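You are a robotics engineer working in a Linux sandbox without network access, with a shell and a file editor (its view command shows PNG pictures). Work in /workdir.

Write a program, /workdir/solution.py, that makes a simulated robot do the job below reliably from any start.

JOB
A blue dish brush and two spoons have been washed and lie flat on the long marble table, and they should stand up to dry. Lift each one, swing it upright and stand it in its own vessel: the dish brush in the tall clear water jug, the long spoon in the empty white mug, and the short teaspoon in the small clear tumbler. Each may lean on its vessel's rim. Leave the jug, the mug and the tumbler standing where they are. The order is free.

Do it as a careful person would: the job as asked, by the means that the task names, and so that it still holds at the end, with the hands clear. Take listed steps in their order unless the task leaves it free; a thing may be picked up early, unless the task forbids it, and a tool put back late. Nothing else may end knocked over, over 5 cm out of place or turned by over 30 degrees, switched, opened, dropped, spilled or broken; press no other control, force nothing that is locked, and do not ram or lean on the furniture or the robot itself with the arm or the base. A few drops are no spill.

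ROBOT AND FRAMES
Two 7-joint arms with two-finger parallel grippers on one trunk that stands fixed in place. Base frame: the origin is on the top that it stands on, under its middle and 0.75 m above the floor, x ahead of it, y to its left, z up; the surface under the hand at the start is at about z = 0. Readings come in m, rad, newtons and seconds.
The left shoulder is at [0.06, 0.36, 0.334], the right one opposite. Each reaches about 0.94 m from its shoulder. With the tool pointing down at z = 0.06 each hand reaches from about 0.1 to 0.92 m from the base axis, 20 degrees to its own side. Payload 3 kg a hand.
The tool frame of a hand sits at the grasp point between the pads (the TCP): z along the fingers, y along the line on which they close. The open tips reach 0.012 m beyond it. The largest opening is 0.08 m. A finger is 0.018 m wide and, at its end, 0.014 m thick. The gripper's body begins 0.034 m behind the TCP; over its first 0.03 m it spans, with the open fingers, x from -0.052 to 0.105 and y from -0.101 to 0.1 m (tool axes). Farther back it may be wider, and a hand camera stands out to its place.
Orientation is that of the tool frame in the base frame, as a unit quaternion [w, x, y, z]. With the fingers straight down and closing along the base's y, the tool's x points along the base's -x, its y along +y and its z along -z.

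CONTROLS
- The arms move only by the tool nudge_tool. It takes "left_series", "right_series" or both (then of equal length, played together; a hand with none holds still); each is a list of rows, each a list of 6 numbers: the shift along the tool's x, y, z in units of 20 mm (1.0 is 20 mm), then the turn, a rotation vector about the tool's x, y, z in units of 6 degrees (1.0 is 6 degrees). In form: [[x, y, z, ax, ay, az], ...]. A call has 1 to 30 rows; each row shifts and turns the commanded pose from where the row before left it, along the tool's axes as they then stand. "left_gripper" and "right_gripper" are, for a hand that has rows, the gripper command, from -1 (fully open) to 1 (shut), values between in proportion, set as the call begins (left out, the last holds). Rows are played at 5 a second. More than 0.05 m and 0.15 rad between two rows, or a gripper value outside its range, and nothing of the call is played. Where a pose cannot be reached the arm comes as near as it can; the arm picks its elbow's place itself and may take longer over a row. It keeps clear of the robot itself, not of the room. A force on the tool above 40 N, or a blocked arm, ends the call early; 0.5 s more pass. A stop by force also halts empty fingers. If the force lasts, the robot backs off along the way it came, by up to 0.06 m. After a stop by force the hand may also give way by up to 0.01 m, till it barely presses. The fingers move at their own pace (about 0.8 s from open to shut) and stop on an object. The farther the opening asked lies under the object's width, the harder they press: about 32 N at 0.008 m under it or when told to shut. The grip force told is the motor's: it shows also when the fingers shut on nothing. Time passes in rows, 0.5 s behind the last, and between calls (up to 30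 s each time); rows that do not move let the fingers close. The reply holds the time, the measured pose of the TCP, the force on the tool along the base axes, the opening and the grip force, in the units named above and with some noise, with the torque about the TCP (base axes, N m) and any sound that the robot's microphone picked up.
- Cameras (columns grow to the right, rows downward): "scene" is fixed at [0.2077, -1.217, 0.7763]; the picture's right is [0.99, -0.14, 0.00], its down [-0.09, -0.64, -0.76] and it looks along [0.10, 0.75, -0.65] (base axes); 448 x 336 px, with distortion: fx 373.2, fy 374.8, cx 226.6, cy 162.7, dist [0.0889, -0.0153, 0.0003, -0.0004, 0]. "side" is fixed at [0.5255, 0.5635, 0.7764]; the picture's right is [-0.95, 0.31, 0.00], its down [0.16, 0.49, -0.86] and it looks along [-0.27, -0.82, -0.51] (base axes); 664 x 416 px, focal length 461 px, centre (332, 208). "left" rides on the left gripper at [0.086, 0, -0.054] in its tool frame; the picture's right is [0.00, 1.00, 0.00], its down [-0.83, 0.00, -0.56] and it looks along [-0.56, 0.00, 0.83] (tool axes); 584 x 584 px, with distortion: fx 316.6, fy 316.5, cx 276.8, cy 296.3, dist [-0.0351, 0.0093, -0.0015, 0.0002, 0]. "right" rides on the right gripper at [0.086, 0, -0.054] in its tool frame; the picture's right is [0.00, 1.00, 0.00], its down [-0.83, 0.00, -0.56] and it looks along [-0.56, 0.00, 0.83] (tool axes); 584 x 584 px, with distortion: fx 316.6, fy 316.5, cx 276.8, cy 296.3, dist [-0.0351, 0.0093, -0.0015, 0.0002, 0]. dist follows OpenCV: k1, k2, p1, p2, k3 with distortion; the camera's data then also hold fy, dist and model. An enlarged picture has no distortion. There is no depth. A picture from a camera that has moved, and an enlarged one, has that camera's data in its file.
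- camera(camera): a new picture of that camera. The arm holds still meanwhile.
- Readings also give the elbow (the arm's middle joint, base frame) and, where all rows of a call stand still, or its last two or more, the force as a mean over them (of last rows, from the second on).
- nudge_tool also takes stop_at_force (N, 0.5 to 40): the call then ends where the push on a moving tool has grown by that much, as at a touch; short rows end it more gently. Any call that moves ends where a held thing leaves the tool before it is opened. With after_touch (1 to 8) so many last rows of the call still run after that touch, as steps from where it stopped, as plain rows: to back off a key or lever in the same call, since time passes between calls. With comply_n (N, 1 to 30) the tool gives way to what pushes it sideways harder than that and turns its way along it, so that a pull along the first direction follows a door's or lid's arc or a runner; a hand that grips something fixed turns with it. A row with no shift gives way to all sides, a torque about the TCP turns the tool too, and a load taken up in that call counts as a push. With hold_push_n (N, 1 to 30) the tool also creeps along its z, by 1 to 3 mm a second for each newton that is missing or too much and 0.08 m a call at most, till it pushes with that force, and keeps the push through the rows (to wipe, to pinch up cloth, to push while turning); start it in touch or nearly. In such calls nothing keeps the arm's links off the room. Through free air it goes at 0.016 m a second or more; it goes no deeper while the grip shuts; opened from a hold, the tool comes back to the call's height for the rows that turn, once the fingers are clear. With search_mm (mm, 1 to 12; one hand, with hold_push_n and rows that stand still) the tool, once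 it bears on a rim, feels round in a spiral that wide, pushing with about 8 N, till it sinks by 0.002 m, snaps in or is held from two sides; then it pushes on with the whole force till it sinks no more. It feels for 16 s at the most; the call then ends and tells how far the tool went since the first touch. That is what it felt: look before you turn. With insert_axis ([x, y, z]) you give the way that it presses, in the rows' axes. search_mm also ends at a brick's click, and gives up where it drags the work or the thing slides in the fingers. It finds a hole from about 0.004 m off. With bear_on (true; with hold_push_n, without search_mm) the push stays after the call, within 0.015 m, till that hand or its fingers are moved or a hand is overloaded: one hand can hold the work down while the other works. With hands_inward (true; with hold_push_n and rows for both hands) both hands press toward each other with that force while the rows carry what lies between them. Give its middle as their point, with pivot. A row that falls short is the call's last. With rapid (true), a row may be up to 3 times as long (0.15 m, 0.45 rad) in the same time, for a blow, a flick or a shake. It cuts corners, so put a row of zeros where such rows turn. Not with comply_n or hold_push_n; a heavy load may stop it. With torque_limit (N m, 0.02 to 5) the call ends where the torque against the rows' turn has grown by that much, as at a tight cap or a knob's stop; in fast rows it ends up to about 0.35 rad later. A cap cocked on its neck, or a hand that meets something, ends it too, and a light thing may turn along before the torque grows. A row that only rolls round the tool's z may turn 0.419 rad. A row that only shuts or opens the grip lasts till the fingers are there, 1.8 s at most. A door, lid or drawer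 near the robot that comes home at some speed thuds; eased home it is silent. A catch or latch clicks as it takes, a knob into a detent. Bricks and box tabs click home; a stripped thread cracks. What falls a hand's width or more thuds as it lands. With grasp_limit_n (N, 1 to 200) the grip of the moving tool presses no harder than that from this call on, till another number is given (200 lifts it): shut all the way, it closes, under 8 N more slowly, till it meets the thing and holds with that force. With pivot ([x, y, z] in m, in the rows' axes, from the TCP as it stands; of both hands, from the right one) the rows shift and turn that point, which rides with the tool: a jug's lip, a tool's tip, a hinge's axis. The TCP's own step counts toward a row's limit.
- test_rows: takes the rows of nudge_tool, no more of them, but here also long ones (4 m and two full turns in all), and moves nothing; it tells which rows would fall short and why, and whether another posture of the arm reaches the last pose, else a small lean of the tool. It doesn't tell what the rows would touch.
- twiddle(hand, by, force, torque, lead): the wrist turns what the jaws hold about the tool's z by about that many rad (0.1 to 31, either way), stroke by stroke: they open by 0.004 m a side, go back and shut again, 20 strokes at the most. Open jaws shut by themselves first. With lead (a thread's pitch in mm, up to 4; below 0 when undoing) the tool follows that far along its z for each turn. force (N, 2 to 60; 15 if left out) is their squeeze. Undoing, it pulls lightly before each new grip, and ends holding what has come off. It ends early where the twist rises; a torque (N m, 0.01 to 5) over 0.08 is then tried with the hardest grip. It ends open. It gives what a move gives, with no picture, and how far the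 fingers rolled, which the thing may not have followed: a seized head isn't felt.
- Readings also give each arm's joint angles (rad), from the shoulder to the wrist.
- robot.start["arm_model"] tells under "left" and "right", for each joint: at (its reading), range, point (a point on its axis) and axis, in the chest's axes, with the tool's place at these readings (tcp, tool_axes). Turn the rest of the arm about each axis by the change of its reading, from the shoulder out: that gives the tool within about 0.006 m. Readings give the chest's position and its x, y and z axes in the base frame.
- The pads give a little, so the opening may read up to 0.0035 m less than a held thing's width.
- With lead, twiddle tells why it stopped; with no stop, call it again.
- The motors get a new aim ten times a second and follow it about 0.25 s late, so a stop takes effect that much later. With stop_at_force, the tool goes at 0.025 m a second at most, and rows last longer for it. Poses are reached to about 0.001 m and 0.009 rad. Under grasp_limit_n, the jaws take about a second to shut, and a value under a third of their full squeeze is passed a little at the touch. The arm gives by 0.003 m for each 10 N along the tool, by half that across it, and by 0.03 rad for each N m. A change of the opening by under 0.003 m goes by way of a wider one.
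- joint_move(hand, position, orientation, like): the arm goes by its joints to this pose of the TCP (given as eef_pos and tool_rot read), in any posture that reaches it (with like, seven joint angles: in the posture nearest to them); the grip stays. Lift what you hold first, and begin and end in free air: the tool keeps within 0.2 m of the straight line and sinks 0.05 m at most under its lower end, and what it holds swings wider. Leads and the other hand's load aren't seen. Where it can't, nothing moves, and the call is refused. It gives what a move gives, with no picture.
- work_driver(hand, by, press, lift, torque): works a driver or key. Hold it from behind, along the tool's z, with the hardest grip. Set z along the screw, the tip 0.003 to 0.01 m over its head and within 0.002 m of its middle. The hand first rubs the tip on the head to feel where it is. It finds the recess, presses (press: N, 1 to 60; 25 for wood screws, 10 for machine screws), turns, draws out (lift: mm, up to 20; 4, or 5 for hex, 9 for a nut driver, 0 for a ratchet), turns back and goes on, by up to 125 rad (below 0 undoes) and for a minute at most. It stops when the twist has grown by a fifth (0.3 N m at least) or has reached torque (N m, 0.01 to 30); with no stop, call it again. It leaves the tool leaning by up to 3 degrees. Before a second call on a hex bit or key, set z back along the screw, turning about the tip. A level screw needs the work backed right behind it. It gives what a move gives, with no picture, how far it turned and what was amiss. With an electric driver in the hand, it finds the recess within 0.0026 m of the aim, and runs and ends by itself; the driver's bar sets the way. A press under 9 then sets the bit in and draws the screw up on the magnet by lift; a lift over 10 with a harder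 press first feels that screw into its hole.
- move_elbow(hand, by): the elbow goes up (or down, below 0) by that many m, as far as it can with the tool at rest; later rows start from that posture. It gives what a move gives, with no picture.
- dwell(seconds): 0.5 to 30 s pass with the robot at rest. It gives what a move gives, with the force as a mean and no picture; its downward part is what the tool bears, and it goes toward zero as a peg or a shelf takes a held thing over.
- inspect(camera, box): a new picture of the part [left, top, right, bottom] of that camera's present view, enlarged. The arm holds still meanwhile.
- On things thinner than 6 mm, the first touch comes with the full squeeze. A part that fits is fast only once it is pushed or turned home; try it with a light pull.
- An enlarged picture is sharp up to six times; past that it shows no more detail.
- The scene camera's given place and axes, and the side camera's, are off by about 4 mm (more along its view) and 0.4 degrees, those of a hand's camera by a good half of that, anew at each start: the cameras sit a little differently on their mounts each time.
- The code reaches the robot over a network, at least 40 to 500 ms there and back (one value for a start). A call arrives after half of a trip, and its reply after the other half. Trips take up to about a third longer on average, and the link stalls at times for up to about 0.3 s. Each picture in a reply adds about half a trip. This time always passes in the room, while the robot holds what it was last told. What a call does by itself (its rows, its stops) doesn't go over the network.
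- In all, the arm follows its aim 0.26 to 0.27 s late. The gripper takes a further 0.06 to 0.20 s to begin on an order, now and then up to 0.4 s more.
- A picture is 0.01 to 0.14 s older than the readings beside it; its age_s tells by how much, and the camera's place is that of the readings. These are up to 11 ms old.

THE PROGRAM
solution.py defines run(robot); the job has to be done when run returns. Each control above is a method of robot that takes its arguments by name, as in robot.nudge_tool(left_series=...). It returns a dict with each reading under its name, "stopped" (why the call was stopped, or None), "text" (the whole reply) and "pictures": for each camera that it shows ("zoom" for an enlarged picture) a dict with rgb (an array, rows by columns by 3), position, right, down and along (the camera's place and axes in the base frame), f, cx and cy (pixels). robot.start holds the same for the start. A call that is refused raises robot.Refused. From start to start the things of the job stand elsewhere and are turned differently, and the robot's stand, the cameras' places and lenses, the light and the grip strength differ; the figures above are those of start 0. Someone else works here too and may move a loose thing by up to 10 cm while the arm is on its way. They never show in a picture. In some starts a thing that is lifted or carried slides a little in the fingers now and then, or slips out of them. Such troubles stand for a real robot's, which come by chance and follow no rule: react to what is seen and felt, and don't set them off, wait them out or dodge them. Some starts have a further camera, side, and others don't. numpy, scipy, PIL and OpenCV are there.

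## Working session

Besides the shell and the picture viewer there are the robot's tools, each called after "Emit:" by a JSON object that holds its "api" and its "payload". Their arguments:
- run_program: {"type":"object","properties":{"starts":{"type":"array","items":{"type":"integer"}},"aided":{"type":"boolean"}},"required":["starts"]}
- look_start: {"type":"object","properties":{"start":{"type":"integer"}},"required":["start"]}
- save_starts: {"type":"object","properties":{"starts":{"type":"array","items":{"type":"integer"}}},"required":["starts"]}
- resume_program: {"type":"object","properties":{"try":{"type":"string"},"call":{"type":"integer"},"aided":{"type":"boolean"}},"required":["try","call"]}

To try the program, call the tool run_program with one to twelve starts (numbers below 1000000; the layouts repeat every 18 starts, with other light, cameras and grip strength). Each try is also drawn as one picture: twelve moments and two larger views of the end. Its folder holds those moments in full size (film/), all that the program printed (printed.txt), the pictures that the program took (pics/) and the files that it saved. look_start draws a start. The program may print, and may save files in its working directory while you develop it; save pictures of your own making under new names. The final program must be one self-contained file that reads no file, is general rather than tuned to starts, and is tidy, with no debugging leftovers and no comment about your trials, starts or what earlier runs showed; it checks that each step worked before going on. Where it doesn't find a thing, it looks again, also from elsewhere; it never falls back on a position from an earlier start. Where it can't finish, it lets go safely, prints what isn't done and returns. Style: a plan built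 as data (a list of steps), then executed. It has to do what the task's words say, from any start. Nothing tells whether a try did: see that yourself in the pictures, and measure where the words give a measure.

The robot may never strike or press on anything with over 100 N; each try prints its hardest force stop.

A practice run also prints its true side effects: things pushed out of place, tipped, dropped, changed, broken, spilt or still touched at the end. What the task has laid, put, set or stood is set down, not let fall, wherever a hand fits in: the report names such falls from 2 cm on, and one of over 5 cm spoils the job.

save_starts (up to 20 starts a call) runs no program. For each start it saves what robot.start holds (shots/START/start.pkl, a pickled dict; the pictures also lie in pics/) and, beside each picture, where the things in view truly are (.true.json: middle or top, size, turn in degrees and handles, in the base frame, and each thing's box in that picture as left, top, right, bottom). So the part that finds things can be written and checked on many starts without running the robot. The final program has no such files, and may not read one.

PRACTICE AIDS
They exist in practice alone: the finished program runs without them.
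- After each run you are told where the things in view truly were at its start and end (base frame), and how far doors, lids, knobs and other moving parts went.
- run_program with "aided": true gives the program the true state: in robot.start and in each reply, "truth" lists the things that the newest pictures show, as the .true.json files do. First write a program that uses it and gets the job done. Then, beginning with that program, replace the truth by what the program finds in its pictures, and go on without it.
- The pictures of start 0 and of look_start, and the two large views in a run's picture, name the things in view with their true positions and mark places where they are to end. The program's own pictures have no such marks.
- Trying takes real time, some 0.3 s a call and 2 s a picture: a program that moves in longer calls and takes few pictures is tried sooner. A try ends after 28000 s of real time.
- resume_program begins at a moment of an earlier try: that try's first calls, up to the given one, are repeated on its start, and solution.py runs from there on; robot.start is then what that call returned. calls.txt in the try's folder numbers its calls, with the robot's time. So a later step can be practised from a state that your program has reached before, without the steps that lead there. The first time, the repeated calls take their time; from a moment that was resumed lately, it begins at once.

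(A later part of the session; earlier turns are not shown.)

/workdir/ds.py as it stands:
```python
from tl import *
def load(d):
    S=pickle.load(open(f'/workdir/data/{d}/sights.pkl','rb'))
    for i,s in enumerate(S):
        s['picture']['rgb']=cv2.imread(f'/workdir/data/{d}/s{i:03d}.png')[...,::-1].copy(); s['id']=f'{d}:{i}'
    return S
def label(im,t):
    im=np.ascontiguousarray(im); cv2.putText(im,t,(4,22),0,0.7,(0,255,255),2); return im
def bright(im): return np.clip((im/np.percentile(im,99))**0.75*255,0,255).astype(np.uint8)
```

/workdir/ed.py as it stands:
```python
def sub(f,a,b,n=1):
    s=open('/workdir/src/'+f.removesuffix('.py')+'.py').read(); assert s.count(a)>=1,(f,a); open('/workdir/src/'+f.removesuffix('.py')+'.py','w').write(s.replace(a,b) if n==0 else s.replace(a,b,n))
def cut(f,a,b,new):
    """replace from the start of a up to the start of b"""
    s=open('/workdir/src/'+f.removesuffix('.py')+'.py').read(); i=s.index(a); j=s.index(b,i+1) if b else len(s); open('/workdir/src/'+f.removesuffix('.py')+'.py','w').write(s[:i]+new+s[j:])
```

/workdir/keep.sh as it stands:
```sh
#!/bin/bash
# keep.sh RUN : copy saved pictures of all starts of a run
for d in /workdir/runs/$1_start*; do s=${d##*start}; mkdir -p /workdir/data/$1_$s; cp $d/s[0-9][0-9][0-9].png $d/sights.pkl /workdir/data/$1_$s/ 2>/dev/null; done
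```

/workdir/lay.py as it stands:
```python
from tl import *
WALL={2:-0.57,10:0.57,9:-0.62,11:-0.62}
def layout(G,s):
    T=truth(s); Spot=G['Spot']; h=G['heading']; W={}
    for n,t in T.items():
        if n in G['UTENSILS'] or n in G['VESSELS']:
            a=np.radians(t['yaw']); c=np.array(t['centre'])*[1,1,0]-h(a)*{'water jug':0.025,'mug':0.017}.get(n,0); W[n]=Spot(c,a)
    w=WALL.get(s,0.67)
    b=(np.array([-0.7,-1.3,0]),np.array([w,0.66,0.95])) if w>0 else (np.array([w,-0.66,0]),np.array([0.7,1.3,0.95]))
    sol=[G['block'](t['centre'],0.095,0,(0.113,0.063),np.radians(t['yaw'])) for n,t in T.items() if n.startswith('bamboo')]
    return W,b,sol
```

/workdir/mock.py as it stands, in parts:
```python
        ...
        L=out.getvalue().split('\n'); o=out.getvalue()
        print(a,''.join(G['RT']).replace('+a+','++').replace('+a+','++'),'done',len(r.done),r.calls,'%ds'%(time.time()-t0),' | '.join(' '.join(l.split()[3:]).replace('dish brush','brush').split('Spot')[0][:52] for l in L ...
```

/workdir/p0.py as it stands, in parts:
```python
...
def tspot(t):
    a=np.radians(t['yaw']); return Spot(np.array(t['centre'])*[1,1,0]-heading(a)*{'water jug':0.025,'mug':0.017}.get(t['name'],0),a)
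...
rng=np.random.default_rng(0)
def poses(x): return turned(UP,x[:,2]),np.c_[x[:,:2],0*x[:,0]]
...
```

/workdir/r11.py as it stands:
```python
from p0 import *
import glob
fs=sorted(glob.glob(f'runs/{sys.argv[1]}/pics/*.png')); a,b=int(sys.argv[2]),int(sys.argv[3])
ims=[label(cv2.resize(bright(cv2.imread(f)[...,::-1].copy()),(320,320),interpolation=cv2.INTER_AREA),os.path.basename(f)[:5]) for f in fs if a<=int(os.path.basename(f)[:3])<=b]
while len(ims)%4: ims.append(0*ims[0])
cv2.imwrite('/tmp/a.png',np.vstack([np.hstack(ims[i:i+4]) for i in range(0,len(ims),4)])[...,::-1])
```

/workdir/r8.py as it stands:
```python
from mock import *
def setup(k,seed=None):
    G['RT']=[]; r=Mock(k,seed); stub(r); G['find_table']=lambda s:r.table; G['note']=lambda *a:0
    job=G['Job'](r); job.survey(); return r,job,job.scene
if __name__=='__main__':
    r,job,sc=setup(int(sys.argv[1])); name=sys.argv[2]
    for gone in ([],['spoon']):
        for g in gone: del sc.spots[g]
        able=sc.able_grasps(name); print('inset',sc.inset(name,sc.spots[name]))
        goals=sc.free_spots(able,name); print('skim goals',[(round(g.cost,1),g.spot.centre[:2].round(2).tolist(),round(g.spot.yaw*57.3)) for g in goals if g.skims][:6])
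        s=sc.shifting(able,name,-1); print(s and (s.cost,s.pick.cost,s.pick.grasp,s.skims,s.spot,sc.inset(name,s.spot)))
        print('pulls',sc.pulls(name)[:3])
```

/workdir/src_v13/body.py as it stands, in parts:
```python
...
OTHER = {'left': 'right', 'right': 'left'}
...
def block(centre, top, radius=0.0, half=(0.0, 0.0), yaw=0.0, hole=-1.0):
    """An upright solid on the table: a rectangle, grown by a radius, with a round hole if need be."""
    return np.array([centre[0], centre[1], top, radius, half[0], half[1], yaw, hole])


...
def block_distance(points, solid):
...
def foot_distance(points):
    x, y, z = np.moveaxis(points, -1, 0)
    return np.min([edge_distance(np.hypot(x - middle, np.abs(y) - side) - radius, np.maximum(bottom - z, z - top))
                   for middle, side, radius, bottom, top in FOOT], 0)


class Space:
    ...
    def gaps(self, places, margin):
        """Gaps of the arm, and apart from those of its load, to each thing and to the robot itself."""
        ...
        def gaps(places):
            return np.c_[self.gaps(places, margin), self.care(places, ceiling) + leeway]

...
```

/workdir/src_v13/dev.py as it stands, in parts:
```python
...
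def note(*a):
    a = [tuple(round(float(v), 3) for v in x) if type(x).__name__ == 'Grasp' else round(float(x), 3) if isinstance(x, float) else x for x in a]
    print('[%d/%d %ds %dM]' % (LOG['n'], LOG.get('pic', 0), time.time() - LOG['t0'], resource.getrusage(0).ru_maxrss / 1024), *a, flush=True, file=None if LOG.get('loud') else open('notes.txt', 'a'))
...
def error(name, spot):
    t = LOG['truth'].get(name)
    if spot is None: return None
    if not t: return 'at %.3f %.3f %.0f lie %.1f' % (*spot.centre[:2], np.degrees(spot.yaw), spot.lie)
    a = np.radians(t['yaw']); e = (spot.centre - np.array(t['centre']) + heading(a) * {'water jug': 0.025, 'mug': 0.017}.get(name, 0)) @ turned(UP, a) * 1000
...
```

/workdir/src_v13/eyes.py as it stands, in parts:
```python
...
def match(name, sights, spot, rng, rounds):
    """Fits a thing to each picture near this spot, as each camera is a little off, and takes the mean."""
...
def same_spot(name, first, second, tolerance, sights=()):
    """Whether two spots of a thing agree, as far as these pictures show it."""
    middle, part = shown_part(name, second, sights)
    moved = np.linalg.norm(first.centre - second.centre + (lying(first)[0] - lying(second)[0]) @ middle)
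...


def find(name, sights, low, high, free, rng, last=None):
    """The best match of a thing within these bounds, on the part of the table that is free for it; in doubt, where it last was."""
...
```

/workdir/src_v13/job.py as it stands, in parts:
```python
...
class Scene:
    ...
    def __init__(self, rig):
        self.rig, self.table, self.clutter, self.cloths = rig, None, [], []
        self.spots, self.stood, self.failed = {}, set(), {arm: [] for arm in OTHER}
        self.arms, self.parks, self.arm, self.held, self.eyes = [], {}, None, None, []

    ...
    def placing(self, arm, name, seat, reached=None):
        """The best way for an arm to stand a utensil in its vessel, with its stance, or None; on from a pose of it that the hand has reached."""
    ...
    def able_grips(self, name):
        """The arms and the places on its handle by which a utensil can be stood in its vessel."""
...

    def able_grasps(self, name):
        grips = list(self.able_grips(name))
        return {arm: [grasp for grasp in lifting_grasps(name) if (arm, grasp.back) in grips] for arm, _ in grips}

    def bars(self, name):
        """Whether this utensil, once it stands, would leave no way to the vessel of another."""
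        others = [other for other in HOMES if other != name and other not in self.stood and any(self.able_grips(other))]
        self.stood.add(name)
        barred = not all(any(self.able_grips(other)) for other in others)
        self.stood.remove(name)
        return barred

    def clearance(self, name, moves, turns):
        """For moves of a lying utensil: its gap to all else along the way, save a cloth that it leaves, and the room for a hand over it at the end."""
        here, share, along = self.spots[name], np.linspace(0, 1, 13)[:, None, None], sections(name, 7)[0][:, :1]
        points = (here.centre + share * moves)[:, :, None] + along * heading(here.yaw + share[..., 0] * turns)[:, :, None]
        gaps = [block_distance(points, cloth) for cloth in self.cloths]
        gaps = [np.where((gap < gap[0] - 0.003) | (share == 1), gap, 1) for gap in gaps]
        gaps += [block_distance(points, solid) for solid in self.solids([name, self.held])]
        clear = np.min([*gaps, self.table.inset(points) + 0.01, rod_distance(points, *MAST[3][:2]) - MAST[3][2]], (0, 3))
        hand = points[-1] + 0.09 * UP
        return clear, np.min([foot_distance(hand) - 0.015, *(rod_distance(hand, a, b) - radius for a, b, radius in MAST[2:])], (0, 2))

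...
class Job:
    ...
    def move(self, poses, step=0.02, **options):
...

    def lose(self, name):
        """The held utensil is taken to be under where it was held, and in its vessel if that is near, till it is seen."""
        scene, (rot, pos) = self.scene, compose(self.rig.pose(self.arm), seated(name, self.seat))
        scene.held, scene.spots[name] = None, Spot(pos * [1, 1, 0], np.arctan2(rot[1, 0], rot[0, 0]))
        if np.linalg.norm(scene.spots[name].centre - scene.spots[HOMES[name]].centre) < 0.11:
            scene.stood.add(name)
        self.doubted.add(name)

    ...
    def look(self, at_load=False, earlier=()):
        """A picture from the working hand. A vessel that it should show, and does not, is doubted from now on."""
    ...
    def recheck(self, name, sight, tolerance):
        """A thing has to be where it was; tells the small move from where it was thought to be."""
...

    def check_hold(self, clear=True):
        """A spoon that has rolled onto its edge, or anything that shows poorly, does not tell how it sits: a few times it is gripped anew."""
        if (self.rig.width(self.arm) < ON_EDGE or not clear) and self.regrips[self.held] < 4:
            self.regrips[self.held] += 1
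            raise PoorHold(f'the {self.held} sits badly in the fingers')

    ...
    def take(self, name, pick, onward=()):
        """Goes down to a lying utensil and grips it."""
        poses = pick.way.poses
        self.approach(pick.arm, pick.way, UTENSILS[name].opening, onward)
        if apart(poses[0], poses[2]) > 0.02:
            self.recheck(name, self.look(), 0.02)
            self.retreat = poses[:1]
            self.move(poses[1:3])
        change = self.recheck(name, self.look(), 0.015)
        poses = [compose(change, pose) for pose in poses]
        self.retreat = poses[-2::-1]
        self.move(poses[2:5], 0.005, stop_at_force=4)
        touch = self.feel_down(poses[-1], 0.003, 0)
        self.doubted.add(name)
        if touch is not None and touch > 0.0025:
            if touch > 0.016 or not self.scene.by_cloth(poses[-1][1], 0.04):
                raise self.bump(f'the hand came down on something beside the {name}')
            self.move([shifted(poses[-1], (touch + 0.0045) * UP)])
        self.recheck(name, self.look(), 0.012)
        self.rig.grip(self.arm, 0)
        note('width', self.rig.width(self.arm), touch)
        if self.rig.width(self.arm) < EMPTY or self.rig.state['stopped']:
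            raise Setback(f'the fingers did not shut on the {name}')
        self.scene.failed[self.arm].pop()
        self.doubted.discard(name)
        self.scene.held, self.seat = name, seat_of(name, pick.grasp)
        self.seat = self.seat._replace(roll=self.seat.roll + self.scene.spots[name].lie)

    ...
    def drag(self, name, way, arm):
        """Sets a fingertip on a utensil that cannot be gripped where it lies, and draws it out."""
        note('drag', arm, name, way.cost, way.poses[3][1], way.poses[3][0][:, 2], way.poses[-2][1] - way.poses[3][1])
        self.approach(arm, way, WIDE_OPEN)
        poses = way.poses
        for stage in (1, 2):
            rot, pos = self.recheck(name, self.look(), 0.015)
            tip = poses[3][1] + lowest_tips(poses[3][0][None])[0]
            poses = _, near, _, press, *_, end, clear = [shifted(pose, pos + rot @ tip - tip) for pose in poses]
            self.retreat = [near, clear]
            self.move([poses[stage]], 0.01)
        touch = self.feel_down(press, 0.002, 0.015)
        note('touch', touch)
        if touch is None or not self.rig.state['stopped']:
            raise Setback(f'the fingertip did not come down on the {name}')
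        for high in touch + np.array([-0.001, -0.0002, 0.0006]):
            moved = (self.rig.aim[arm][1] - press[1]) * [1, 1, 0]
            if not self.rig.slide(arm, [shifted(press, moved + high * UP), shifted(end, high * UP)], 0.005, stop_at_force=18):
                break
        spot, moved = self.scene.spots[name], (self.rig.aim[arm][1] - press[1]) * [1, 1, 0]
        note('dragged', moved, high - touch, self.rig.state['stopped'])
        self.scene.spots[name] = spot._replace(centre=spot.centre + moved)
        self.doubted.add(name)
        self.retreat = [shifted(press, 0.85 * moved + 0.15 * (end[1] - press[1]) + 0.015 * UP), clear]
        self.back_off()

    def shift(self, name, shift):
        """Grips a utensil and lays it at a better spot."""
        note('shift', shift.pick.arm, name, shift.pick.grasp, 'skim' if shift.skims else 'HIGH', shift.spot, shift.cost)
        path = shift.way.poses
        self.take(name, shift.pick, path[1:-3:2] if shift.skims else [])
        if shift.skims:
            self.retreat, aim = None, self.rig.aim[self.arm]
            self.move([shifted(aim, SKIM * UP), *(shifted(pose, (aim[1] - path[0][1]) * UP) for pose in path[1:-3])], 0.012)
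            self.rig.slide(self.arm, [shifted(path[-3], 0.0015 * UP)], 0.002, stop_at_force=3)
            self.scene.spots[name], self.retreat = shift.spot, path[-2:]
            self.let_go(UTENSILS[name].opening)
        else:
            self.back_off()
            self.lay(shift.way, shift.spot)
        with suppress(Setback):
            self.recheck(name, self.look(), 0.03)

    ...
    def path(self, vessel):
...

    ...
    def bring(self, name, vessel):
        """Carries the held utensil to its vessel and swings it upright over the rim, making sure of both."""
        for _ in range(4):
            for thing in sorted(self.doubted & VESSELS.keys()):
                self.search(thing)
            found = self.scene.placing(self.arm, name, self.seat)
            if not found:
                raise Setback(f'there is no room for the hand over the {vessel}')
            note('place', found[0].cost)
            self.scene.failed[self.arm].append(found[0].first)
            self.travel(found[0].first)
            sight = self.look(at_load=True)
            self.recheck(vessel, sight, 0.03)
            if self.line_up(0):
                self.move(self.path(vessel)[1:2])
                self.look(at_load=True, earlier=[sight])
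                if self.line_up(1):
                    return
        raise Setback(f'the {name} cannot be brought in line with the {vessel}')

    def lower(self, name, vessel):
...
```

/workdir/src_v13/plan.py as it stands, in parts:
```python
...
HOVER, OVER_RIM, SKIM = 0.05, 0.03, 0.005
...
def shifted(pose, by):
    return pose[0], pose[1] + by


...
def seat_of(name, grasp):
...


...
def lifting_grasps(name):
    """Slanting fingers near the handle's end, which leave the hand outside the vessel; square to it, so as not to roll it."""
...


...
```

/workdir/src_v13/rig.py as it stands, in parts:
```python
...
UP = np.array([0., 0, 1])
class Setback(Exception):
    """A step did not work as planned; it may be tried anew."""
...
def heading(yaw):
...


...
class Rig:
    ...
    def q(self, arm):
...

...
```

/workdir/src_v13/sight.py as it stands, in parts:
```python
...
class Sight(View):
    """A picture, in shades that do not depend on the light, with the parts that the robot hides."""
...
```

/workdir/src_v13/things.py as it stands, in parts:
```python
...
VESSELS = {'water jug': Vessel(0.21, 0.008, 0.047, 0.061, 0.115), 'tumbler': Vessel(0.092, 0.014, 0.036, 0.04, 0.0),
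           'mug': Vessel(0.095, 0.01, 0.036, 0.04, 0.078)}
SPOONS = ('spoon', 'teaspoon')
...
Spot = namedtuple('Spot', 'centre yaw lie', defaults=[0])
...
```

View /tmp/a.png

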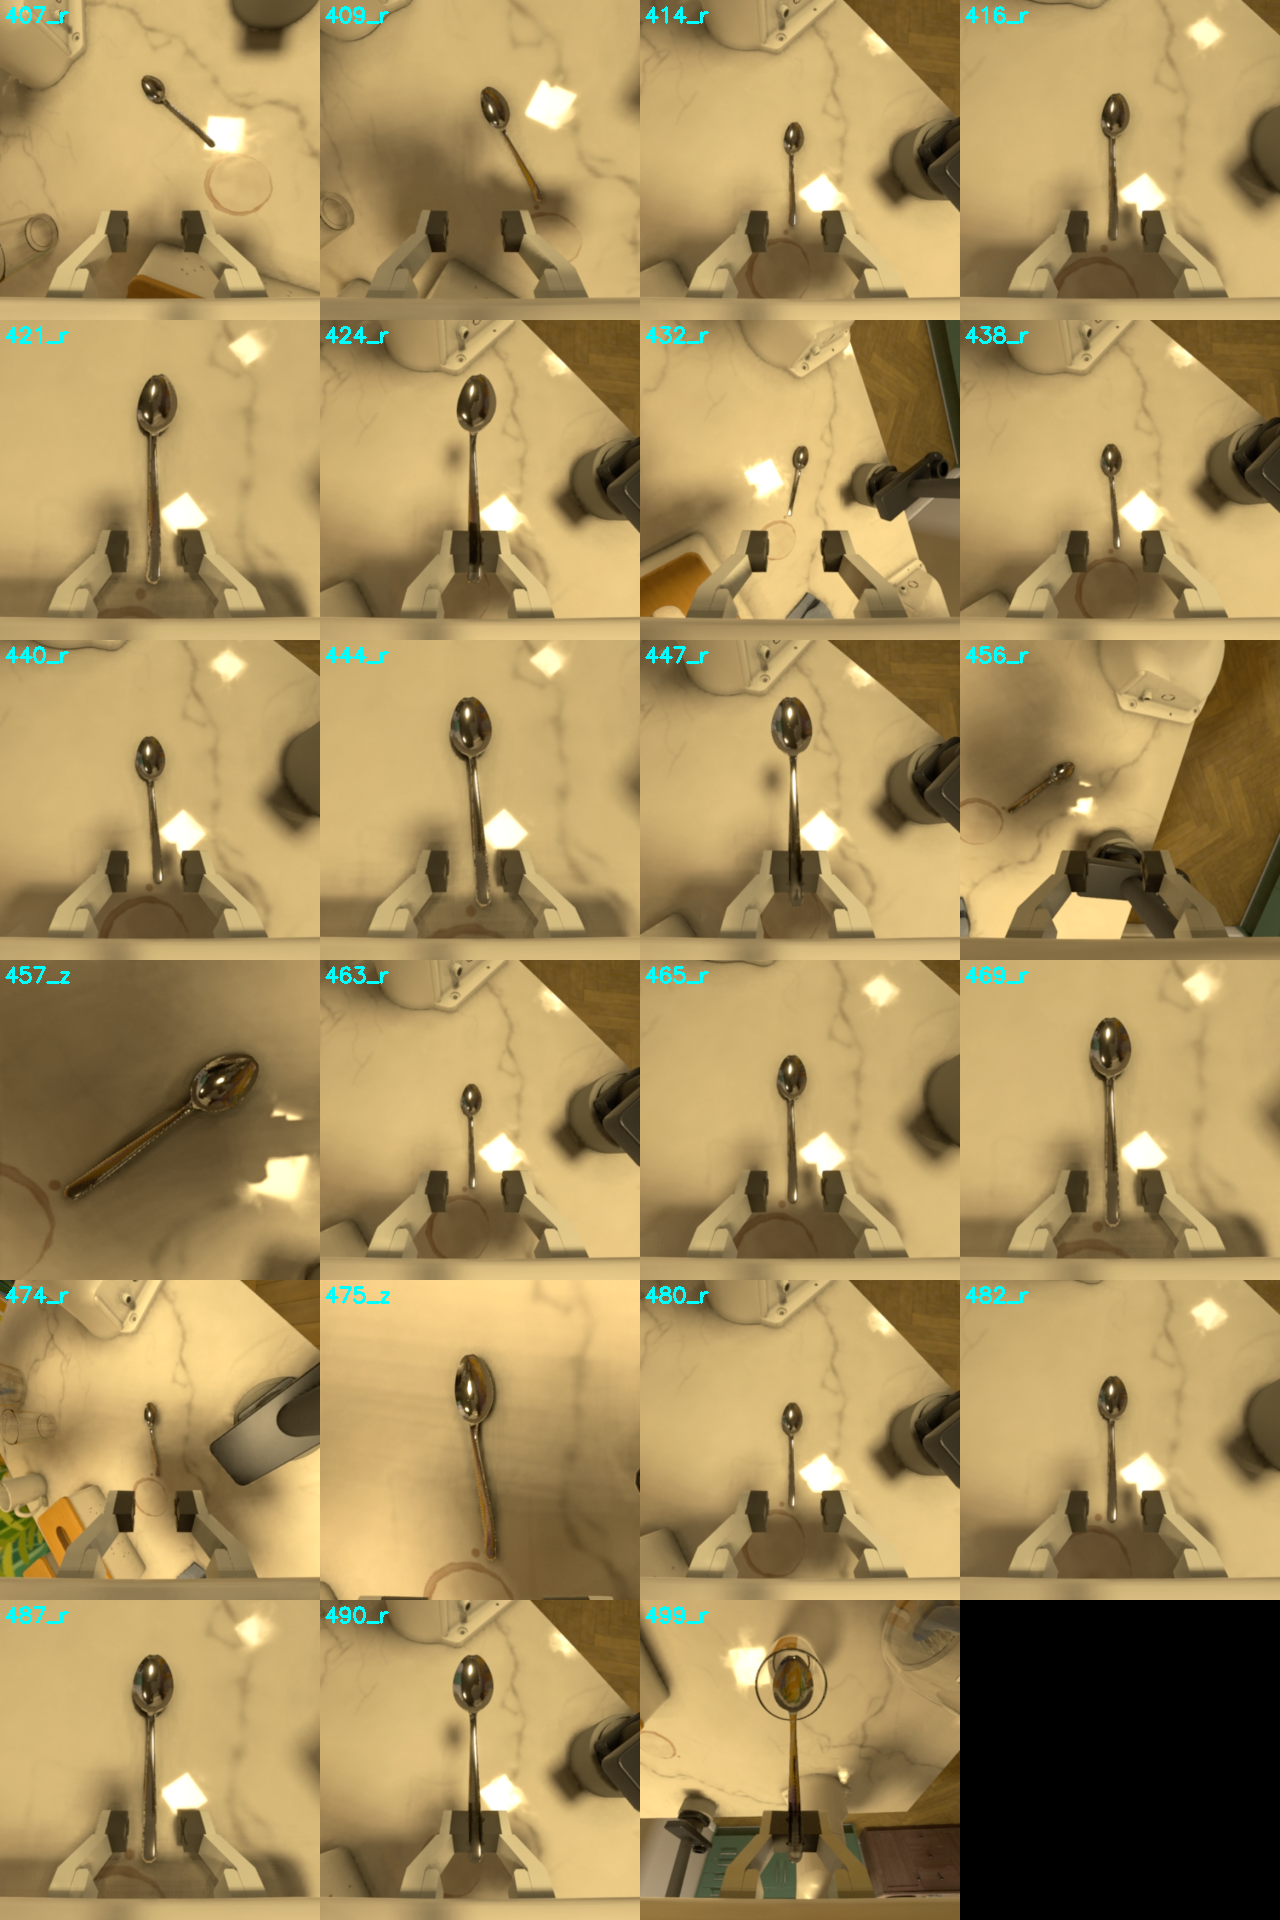

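```bash
cd /workdir; export OMP_NUM_THREADS=1; cat > r15.py <<'EOF'
from r8 import *
r,job,sc=setup(13); print({k:(v.centre[:2].round(3).tolist(),round(v.yaw,2)) for k,v in sc.spots.items()},sc.arms,sc.arm)
for st in ([],['spoon'],['dish brush'],['spoon','dish brush']):
    sc.stood=set(st); o=[]
    for b,p,ro,sk in ((37,45,0,0),(37,43,8,1),(28,45,0,0),(18,45,0,0),(15,49,19,2),(19,43,3,2)):
        s=seat_of('teaspoon',lifting_grasps('teaspoon')[0]._replace(back=b/1000))._replace(pitch=np.radians(p),roll=np.radians(ro),skew=np.radians(sk))
        o.append([(f and round(float(f[0].cost),1)) for f in (sc.placing(a,'teaspoon',s) for a in sc.arms)])
    print(st,o)
EOF
python3 r15.py
```

```text
{'water jug': ([0.421, -0.491], np.float64(-2.34)), 'tumbler': ([0.387, -0.314], np.float64(1.83)), 'mug': ([0.548, -0.22], np.float64(1.61)), 'dish brush': ([0.163, -0.588], np.float64(0.98)), 'spoon': ([0.109, -0.198], np.float64(1.43)), 'teaspoon': ([-0.014, -0.106], np.float64(0.37))} ['right', 'left'] right
[] [[3.4, 2.6], [3.3, 2.7], [3.0, 1.8], [3.1, 1.6], [2.9, 2.0], [2.7, 1.8]]
['spoon'] [[5.0, 3.0], [4.7, 3.1], [4.8, 2.8], [4.9, 2.8], [5.0, 2.3], [5.4, 3.1]]
['dish brush'] [[3.4, 2.6], [3.3, 2.7], [3.0, 1.8], [3.1, 1.6], [2.9, 2.0], [2.7, 1.8]]
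['spoon', 'dish brush'] [[None, 3.0], [None, 3.1], [None, 2.8], [5.0, 2.8], [None, 2.3], [5.4, 3.1]]
```

```bash
cd /workdir; export OMP_NUM_THREADS=1; ./keep.sh 049 >/dev/null; ls data/043_340 | grep -v png; ls data | tail -3; cat > r16.py <<'EOF'
import json,glob,numpy as np
D=[];F=[0,0]
for f in sorted(glob.glob('runs/04[23]_*/log.jsonl')+glob.glob('runs/03[789]_*/log.jsonl')):
    L=[json.loads(l) for l in open(f)]; L=[l for l in L if 'reply' in l and 'left_eef_pos' in l['reply']]
    for a,b in zip(L,L[1:]):
        if b['call']!='nudge_tool': continue
        arm='left' if 'left_series' in b['kw'] else 'right'; p,q=(np.array(x['reply'][arm+'_eef_pos']) for x in (a,b))
        if b['kw'].get('stop_at_force')==4: F[0]+=1; F[1]+=bool(b['reply']['stopped'])
        if len(b['kw'])==1 and q[2]<0.04 and p[2]<0.04 and np.linalg.norm(p-q)>0.03 and b['reply'][arm+'_grip_width']<0.03:
            D.append([np.linalg.norm(x['reply'][arm+'_force']) for x in (a,b)])
D=np.array(D); print(len(D),np.percentile(D,[50,90,99],axis=0).round(1),F)
EOF
python3 r16.py; cat > r17.py <<'EOF'
from p0 import *
S=load('049_416'); old=Spot(np.array([-0.271,0.5416,0]),np.radians(179)); new=Spot(np.array([-0.186,0.527,0]),np.radians(179))
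for s in S[:3]:
    v=Sight(s['picture'],s['camera'],s['state']); t=time.time()
    f=find('water jug',[v],old.centre[:2]-0.11,old.centre[:2]+0.11,lambda p:np.ones(p.shape[:-1],bool),rng,old)
    print(s['camera'],[np.round(match('water jug',[v],sp,rng,4)[:2],2) for sp in (old,new)],np.round(f[:2],2),f.spot.centre.round(3),round(time.time()-t,1))
EOF
python3 r17.py
```

```text
sights.pkl
043_344
045_340
049_416
136 [[ 0.8  0.9]
 [ 1.4  1.6]
 [10.6  4.1]] [380, 0]
left [array([0.17, 0.44]), array([1.18, 0.8 ])] [1.19 0.8 ] [-0.19   0.527  0.   ] 0.3
scene [array([-0.01,  0.36]), array([0.58, 0.31])] [0.59 0.31] [-0.182  0.529  0.   ] 0.3
side [array([0.05, 0.43]), array([0.78, 0.38])] [0.8  0.38] [-0.179  0.52   0.   ] 0.3
```

```bash
cd /workdir; export OMP_NUM_THREADS=1; grep -c "doubt" runs/04[23]_*/notes.txt runs/03[789]_*/notes.txt | grep -v ":0" | tr '\n' ' '; cat > r18.py <<'EOF'
from p0 import *
out=[]
for d in sys.argv[2:]:
    for i,s in enumerate(load(d)):
        if not({'take','drag'}&set(s['why'][:3])) or 'examine' in s['why']: continue
        v=Sight(s['picture'],s['camera'],s['state']); T={n:tspot(t) for n,t in s['truth'].items()}
        for n in VESSELS:
            if n not in T: continue
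            far=np.linalg.norm((T[n].centre-v.hand[1])[:2])
            if far>0.4: continue
            taken=[block(sp.centre,1,VESSELS[o].outer) for o,sp in T.items() if o!=n and o in VESSELS]
            free=lambda p:np.min([block_distance(p,b) for b in taken],0)>0.004
            for moved in (0,1):
                last=T[n]._replace(centre=T[n].centre+moved*0.085*heading(rng.uniform(0,7)))
                f=find(n,[v],last.centre[:2]-0.11,last.centre[:2]+0.11,free,rng,last)
                out.append((d,i,n,moved,far,v.hand[1][2],f.quality,f.view,np.linalg.norm(f.spot.centre-last.centre),np.linalg.norm(f.spot.centre-T[n].centre)))
pickle.dump(out,open(sys.argv[1],'wb'))
EOF
(timeout 400 python3 r18.py /tmp/a1.pkl $(ls data | grep -E '^037') & timeout 400 python3 r18.py /tmp/a2.pkl $(ls data | grep -E '^038'); wait); cat > r19.py <<'EOF'
import pickle,numpy as np
o=pickle.load(open('/tmp/a1.pkl','rb'))+pickle.load(open('/tmp/a2.pkl','rb'))
for n in ('water jug','mug','tumbler'):
    A=np.array([x[3:] for x in o if x[2]==n],float); m,far,z,q,v,dl,dt=A.T
    print(n,(m==0).sum(),((m==1)&(far<0.22)).sum())
    for Q,V in ((0.55,0.3),(0.65,0.3),(0.75,0.3),(0.55,0.5),(0.65,0.5),(0.75,0.5)):
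        fl=(q>Q)&(v>V)&(dl>0.03); print('  ',Q,V,'false',(fl&(m==0)).sum(),'hit near',(fl&(m==1)&(far<0.22)).sum(),'hits',(fl&(m==1)).sum(),'right place',(fl&(m==1)&(dt<0.02)).sum())
EOF
python3 r19.py
```

```text
runs/042_start327/notes.txt:1 runs/042_start330/notes.txt:1 runs/042_start331/notes.txt:1 runs/043_start334/notes.txt:1 runs/037_start304/notes.txt:1 runs/037_start308/notes.txt:1 runs/038_start316/notes.txt:1 runs/038_start317/notes.txt:1 water jug 97 18
   0.55 0.3 false 1 hit near 9 hits 16 right place 16
   0.65 0.3 false 0 hit near 9 hits 16 right place 16
   0.75 0.3 false 0 hit near 9 hits 16 right place 16
   0.55 0.5 false 0 hit near 4 hits 6 right place 6
   0.65 0.5 false 0 hit near 4 hits 6 right place 6
   0.75 0.5 false 0 hit near 4 hits 6 right place 6
mug 65 9
   0.55 0.3 false 0 hit near 1 hits 4 right place 4
   0.65 0.3 false 0 hit near 1 hits 4 right place 4
   0.75 0.3 false 0 hit near 0 hits 3 right place 3
   0.55 0.5 false 0 hit near 1 hits 3 right place 3
   0.65 0.5 false 0 hit near 1 hits 3 right place 3
   0.75 0.5 false 0 hit near 0 hits 2 right place 2
tumbler 231 80
   0.55 0.3 false 0 hit near 16 hits 27 right place 27
   0.65 0.3 false 0 hit near 14 hits 24 right place 24
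   0.75 0.3 false 0 hit near 7 hits 14 right place 14
   0.55 0.5 false 0 hit near 10 hits 20 right place 20
   0.65 0.5 false 0 hit near 9 hits 18 right place 18
   0.75 0.5 false 0 hit near 4 hits 11 right place 11
```

```bash
cd /workdir; export OMP_NUM_THREADS=1; cat > e_.py <<'EOF'
from ed import *
sub('job','''    def check_hold(self, clear=True):''','''    def look_ahead(self, name, tolerance):
        """Before the hand closes in on a utensil, it and the vessels have to be where they were; tells its small move."""
        sight, spots = self.look(), self.scene.spots
        for vessel in VESSELS:
            found = self.scene.find(vessel, [sight], self.doubted, spots[vessel], 0.11)
            if found.quality > 0.65 and found.view > 0.3 and not same_spot(vessel, spots[vessel], found.spot, 0.03):
                note('moved', vessel, found.quality, found.view, error(vessel, found.spot))
                spots[vessel] = found.spot
                self.doubted.add(vessel)
            if vessel in self.doubted:
                raise Setback(f'the {vessel} is not where it was')
        return self.recheck(name, sight, tolerance)

    def check_hold(self, clear=True):''')
sub('job','''            self.recheck(name, self.look(), 0.02)
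            self.retreat = poses[:1]
            self.move(poses[1:3])
        change = self.recheck(name, self.look(), 0.015)
''','''            self.look_ahead(name, 0.02)
            self.retreat = poses[:1]
            self.creep(poses[1:3])
        change = self.look_ahead(name, 0.015)
''')
sub('job','self.move(poses[2:5], 0.005, stop_at_force=4)','self.creep(poses[2:5])')
sub('job','rot, pos = self.recheck(name, self.look(), 0.015)','rot, pos = self.look_ahead(name, 0.015)')
sub('job','self.move([poses[stage]], 0.01)','self.creep([poses[stage]])')
sub('job','''self.move([shifted(aim, SKIM * UP), *(shifted(pose, (aim[1] - path[0][1]) * UP) for pose in path[1:-3])], 0.012)
''','''self.move([shifted(aim, SKIM * UP)])
            self.move([shifted(pose, (aim[1] - path[0][1]) * UP) for pose in path[1:-3]], 0.012, stop_at_force=5)
''')
sub('job','''    def lose(self, name):''','''    def creep(self, poses):
        self.move(poses, 0.005, stop_at_force=4)

    def lose(self, name):''')
sub('job','''        self.spots, self.stood, self.failed = {}, set(), {arm: [] for arm in OTHER}
''','''        self.spots, self.stood, self.failed, self.cramped = {}, set(), {arm: [] for arm in OTHER}, Counter()
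''')
cut('job','    def able_grasps(self, name):','    def bars(','''    def able_grasps(self, name):
        """The lifting grasps for each arm, save one that has, or was found to have, much less room over the vessel than the other."""
        grips = list(self.able_grips(name))
        room = {arm: count - self.cramped[arm, name] for arm, count in Counter(arm for arm, _ in grips).items()}
        return {arm: [grasp for grasp in lifting_grasps(name) if (arm, grasp.back) in grips] for arm in room if room[arm] > max(room.values()) - 2}

''')
sub('job','''                raise Setback(f'there is no room for the hand over the {vessel}')
''','''                break
''')
sub('job','''        raise Setback(f'the {name} cannot be brought in line with the {vessel}')
''','''        self.scene.cramped[self.arm, name] += 1
        raise Setback(f'the {self.arm} hand has no room to bring the {name} in line with the {vessel}')
''')
EOF
python3 e_.py; grep -n "self.retreat = \[near, clear\]" -B6 -A3 src/job.py; ls runs/048_start416/pics | grep png | tail -75 | tr '\n' ' ' | sed 's/.png//g; s/_left/l/g; s/_right/r/g'; sed -i 's/(320,320)/(213,213)/; s/%4/%6/; s/i+4/i+6/; s/len(ims),4/len(ims),6/' r11.py; python3 r11.py 048_start416 500 800
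```

```text
528-        self.approach(arm, way, WIDE_OPEN)
529-        poses = way.poses
530-        for stage in (1, 2):
531-            rot, pos = self.look_ahead(name, 0.015)
532-            tip = poses[3][1] + lowest_tips(poses[3][0][None])[0]
533-            poses = _, near, _, press, *_, end, clear = [shifted(pose, pos + rot @ tip - tip) for pose in poses]
534:            self.retreat = [near, clear]
535-            self.creep([poses[stage]])
536-        touch = self.feel_down(press, 0.002, 0.015)
537-        note('touch', touch)
397_zoom 410l 411_zoom 415l 416_zoom 436l 440l 446l 449l 450_zoom 454l 466l 470l 476l 481l 485l 491l 502l 504l 509l 512l 523l 526l 532l 540l 542l 551l 555l 570l 574l 579l 588l 592l 602l 611l 618l 630l 634l 640l 650l 654l 664l 667l 672l 675l 687l 691l 697l 709l 713l 722l 724l 737l 741l 747l 754l 757l 766l 770l 779l 782l 786l 790l 795l 800l 806l 811l 813l 817l 820l 831l 834l 840l 848l 850l 
```

View /tmp/a.png

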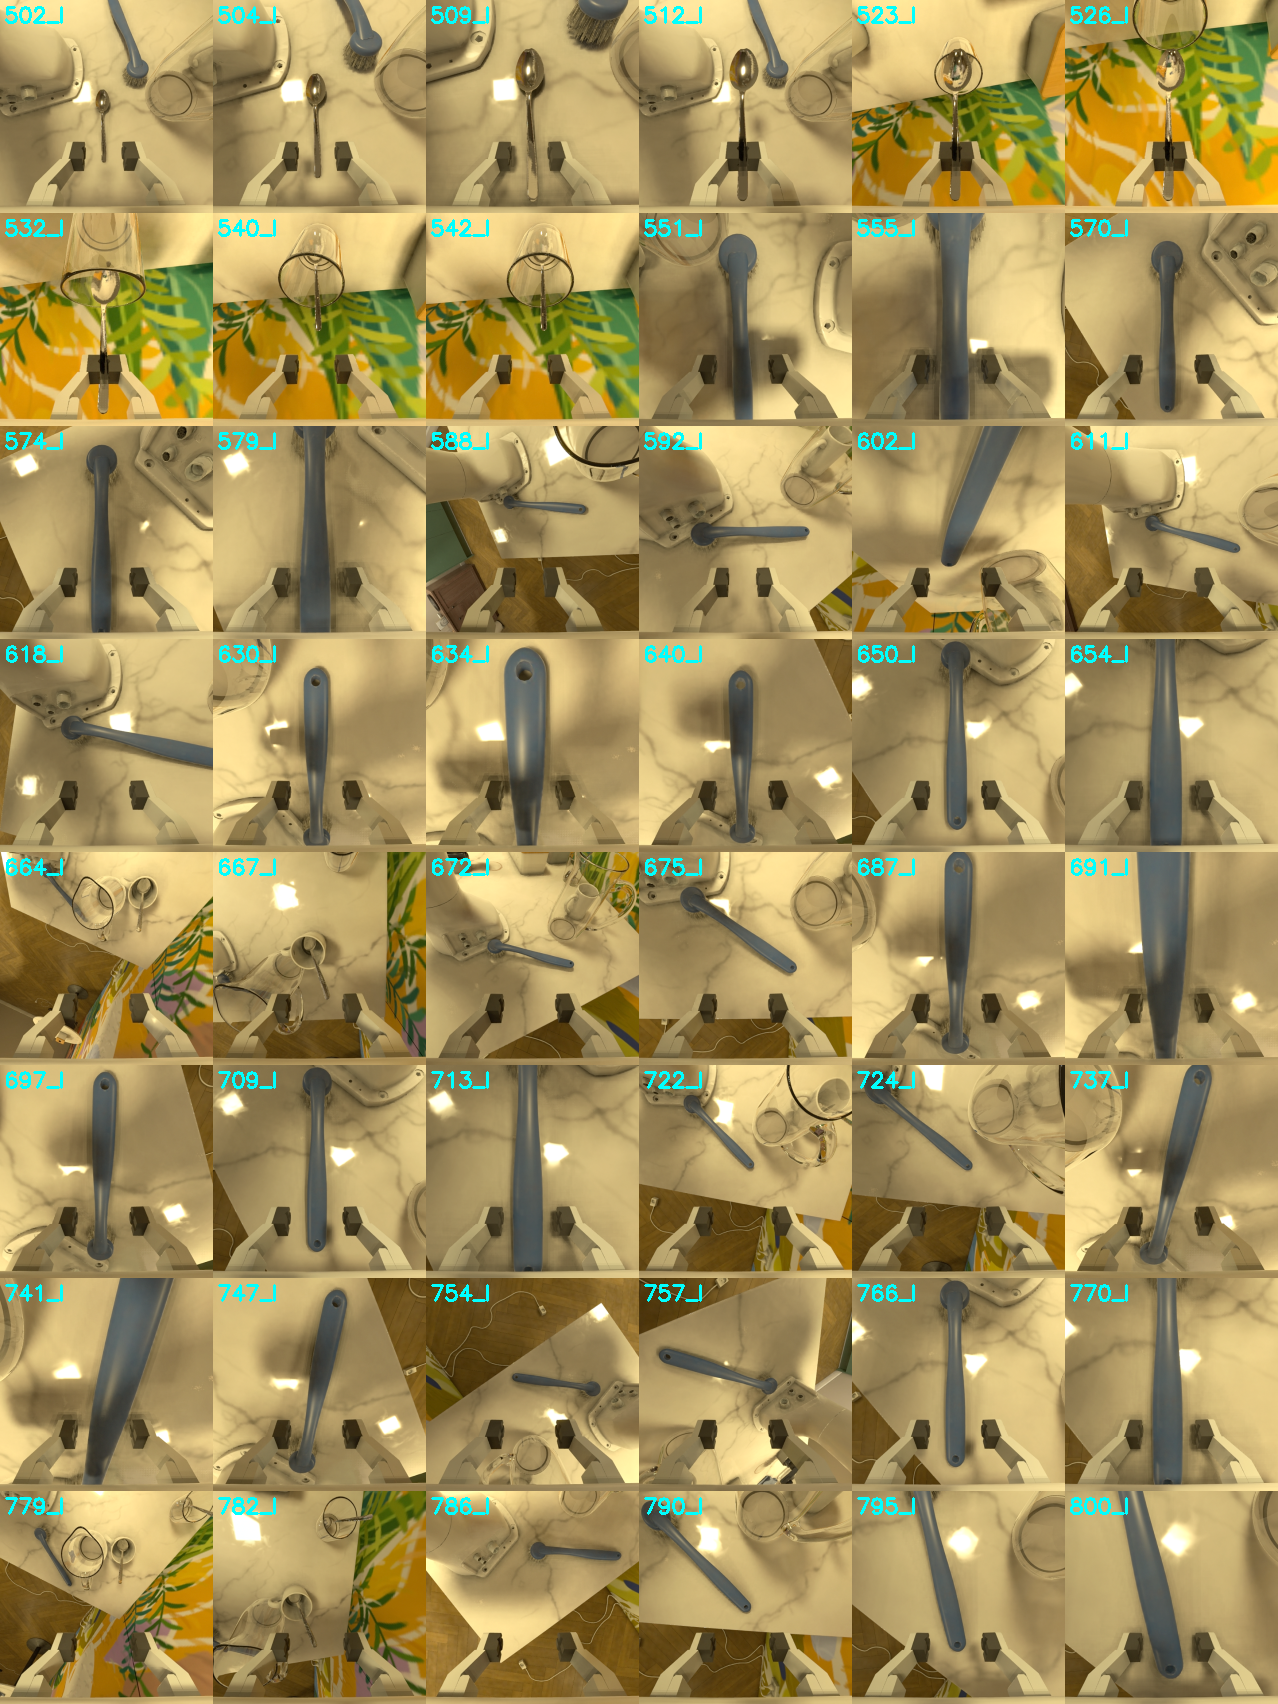

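```bash
cd /workdir; export OMP_NUM_THREADS=1; cat > e_.py <<'EOF'
from ed import *
sub('job','''        clear = np.min([*gaps, self.table''','''        if name not in SPOONS:  # which fit under an arm's foot
            gaps.append(foot_distance(points + 0.05 * UP))
        clear = np.min([*gaps, self.table''')
EOF
python3 e_.py; sed -i "s/ or '\] brink' in l//" mock.py; (python3 mock.py 13 0 1 2 3 4 5 6 7 > /tmp/o1 & python3 mock.py 8 9 10 11 12 14 15 16 17 > /tmp/o2; wait); cat /tmp/o1 /tmp/o2 | sed -E "s/\{[^}]*\}//; s/\+\+\++//; s/ \([^)]*\)?//g; s/SETBACK//g" | cut -c1-420
```

```text
13 a done 3  37s shift left spoon ski | shift right teaspoon ski | shift right brush sk [' the teaspoon is better left till there is more room'] 
0 a-a+b++++a done 3  34s shift left teaspoon skim | shift left spoon skim  | shift right brush ski [] 
1 a-a3+b++++a done 3  37s drag left teaspoon 7.063 [ 0.17 -0.284 0.018] [-0.24 | dragged [0.028 0.028 0. ] -0.001 None | shift right teaspoon skim  | shift right brush s [] 
2 a-a+b++++a-a-b-c-a-b-c3-a-b-c-a-b3-c-a-b-c-a-b-c-a-b+c++++a done 3  93s drag left teaspoon 7.124 [-0.061 0.444 0.025] [ 0.47 | dragged [0. 0.16 0. ] -0.001 None | shift left teaspoon  | shift left spoon s | shift left brush HIG [' the dish brush is better left till there is more room', ' the left hand has no room to bring the dish brush in line with the water jug', ' there is no clear way for the left arm'] 
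3 a-a+b-a+b+++a done 3  34s shift right teaspoon  | shift left brush HIGH  [' the teaspoon is better left till there is more room'] 
4 a done 3  24s shift right spoon skim  | shift left brush skim  [] 
5 a-a-b-c++++a done 3  41s shift left teaspoon skim | shift right spoon skim  | shift left brush skim | shift right brush s [' there is no clear way for the left arm'] 
6 a-a-b+c++++a-a+b++++a done 3  31s shift right teaspoon  | shift left spoon skim | shift right brush sk [] 
7 a done 3  23s drag left spoon 2.507 [-0.026 -0.192 0.05 ] [-0.585  | dragged [0.111 0.046 0. ] -0.001 None | shift right brush sk [] 
8 a-a3+b++++a done 3  28s shift left teaspoon sk | shift right spoon skim  | shift right brush s [] 
9 a-a-b-c++++++++a done 3  43s drag left teaspoon 3.617 [0.004 0.515 0.036] [ 0.631 | dragged [-0.111 0.046 0. ] -0.001 None | shift left spoon ski | shift left teaspoon H | shift left brush ski [' the teaspoon is better left till there is more room', ' there is no clear way for the left arm'] 
10 a-a-b3+c++a-a+b+a-a+b3+++a-a+b+a done 3  88s shift right brush skim | shift left teaspoon  | shift left teaspoon  | shift left teaspoon  | shift left spoon | shift left spoon skim [' the spoon is better left till there is more room', ' the teaspoon is better left till there is more room'] 
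11 a-a+b+a-a3+b+a done 3  36s shift left brush skim  | shift left spoon HIGH [' the spoon is better left till there is more room'] 
12 a-a+b++++a done 3  29s drag left teaspoon 3.856 [-0.122 -0.193 0.045] [-0.7 | dragged [0.148 0.061 0. ] -0.001 None | shift right spoon s | shift right brush skim [] 
14 a-a3+b+++a done 3  28s shift right teaspoon sk [] 
15 a-a+b++++++++a done 3  30s shift left teaspoon skim | shift left spoon skim  | shift right brush  | shift right brush s [] 
16 a done 3  24s shift left spoon ski | shift right brush sk [] 
17 a-a4+b++++a done 3  30s shift right teaspoon | shift right spoon skim  | shift right brush sk [] 
```

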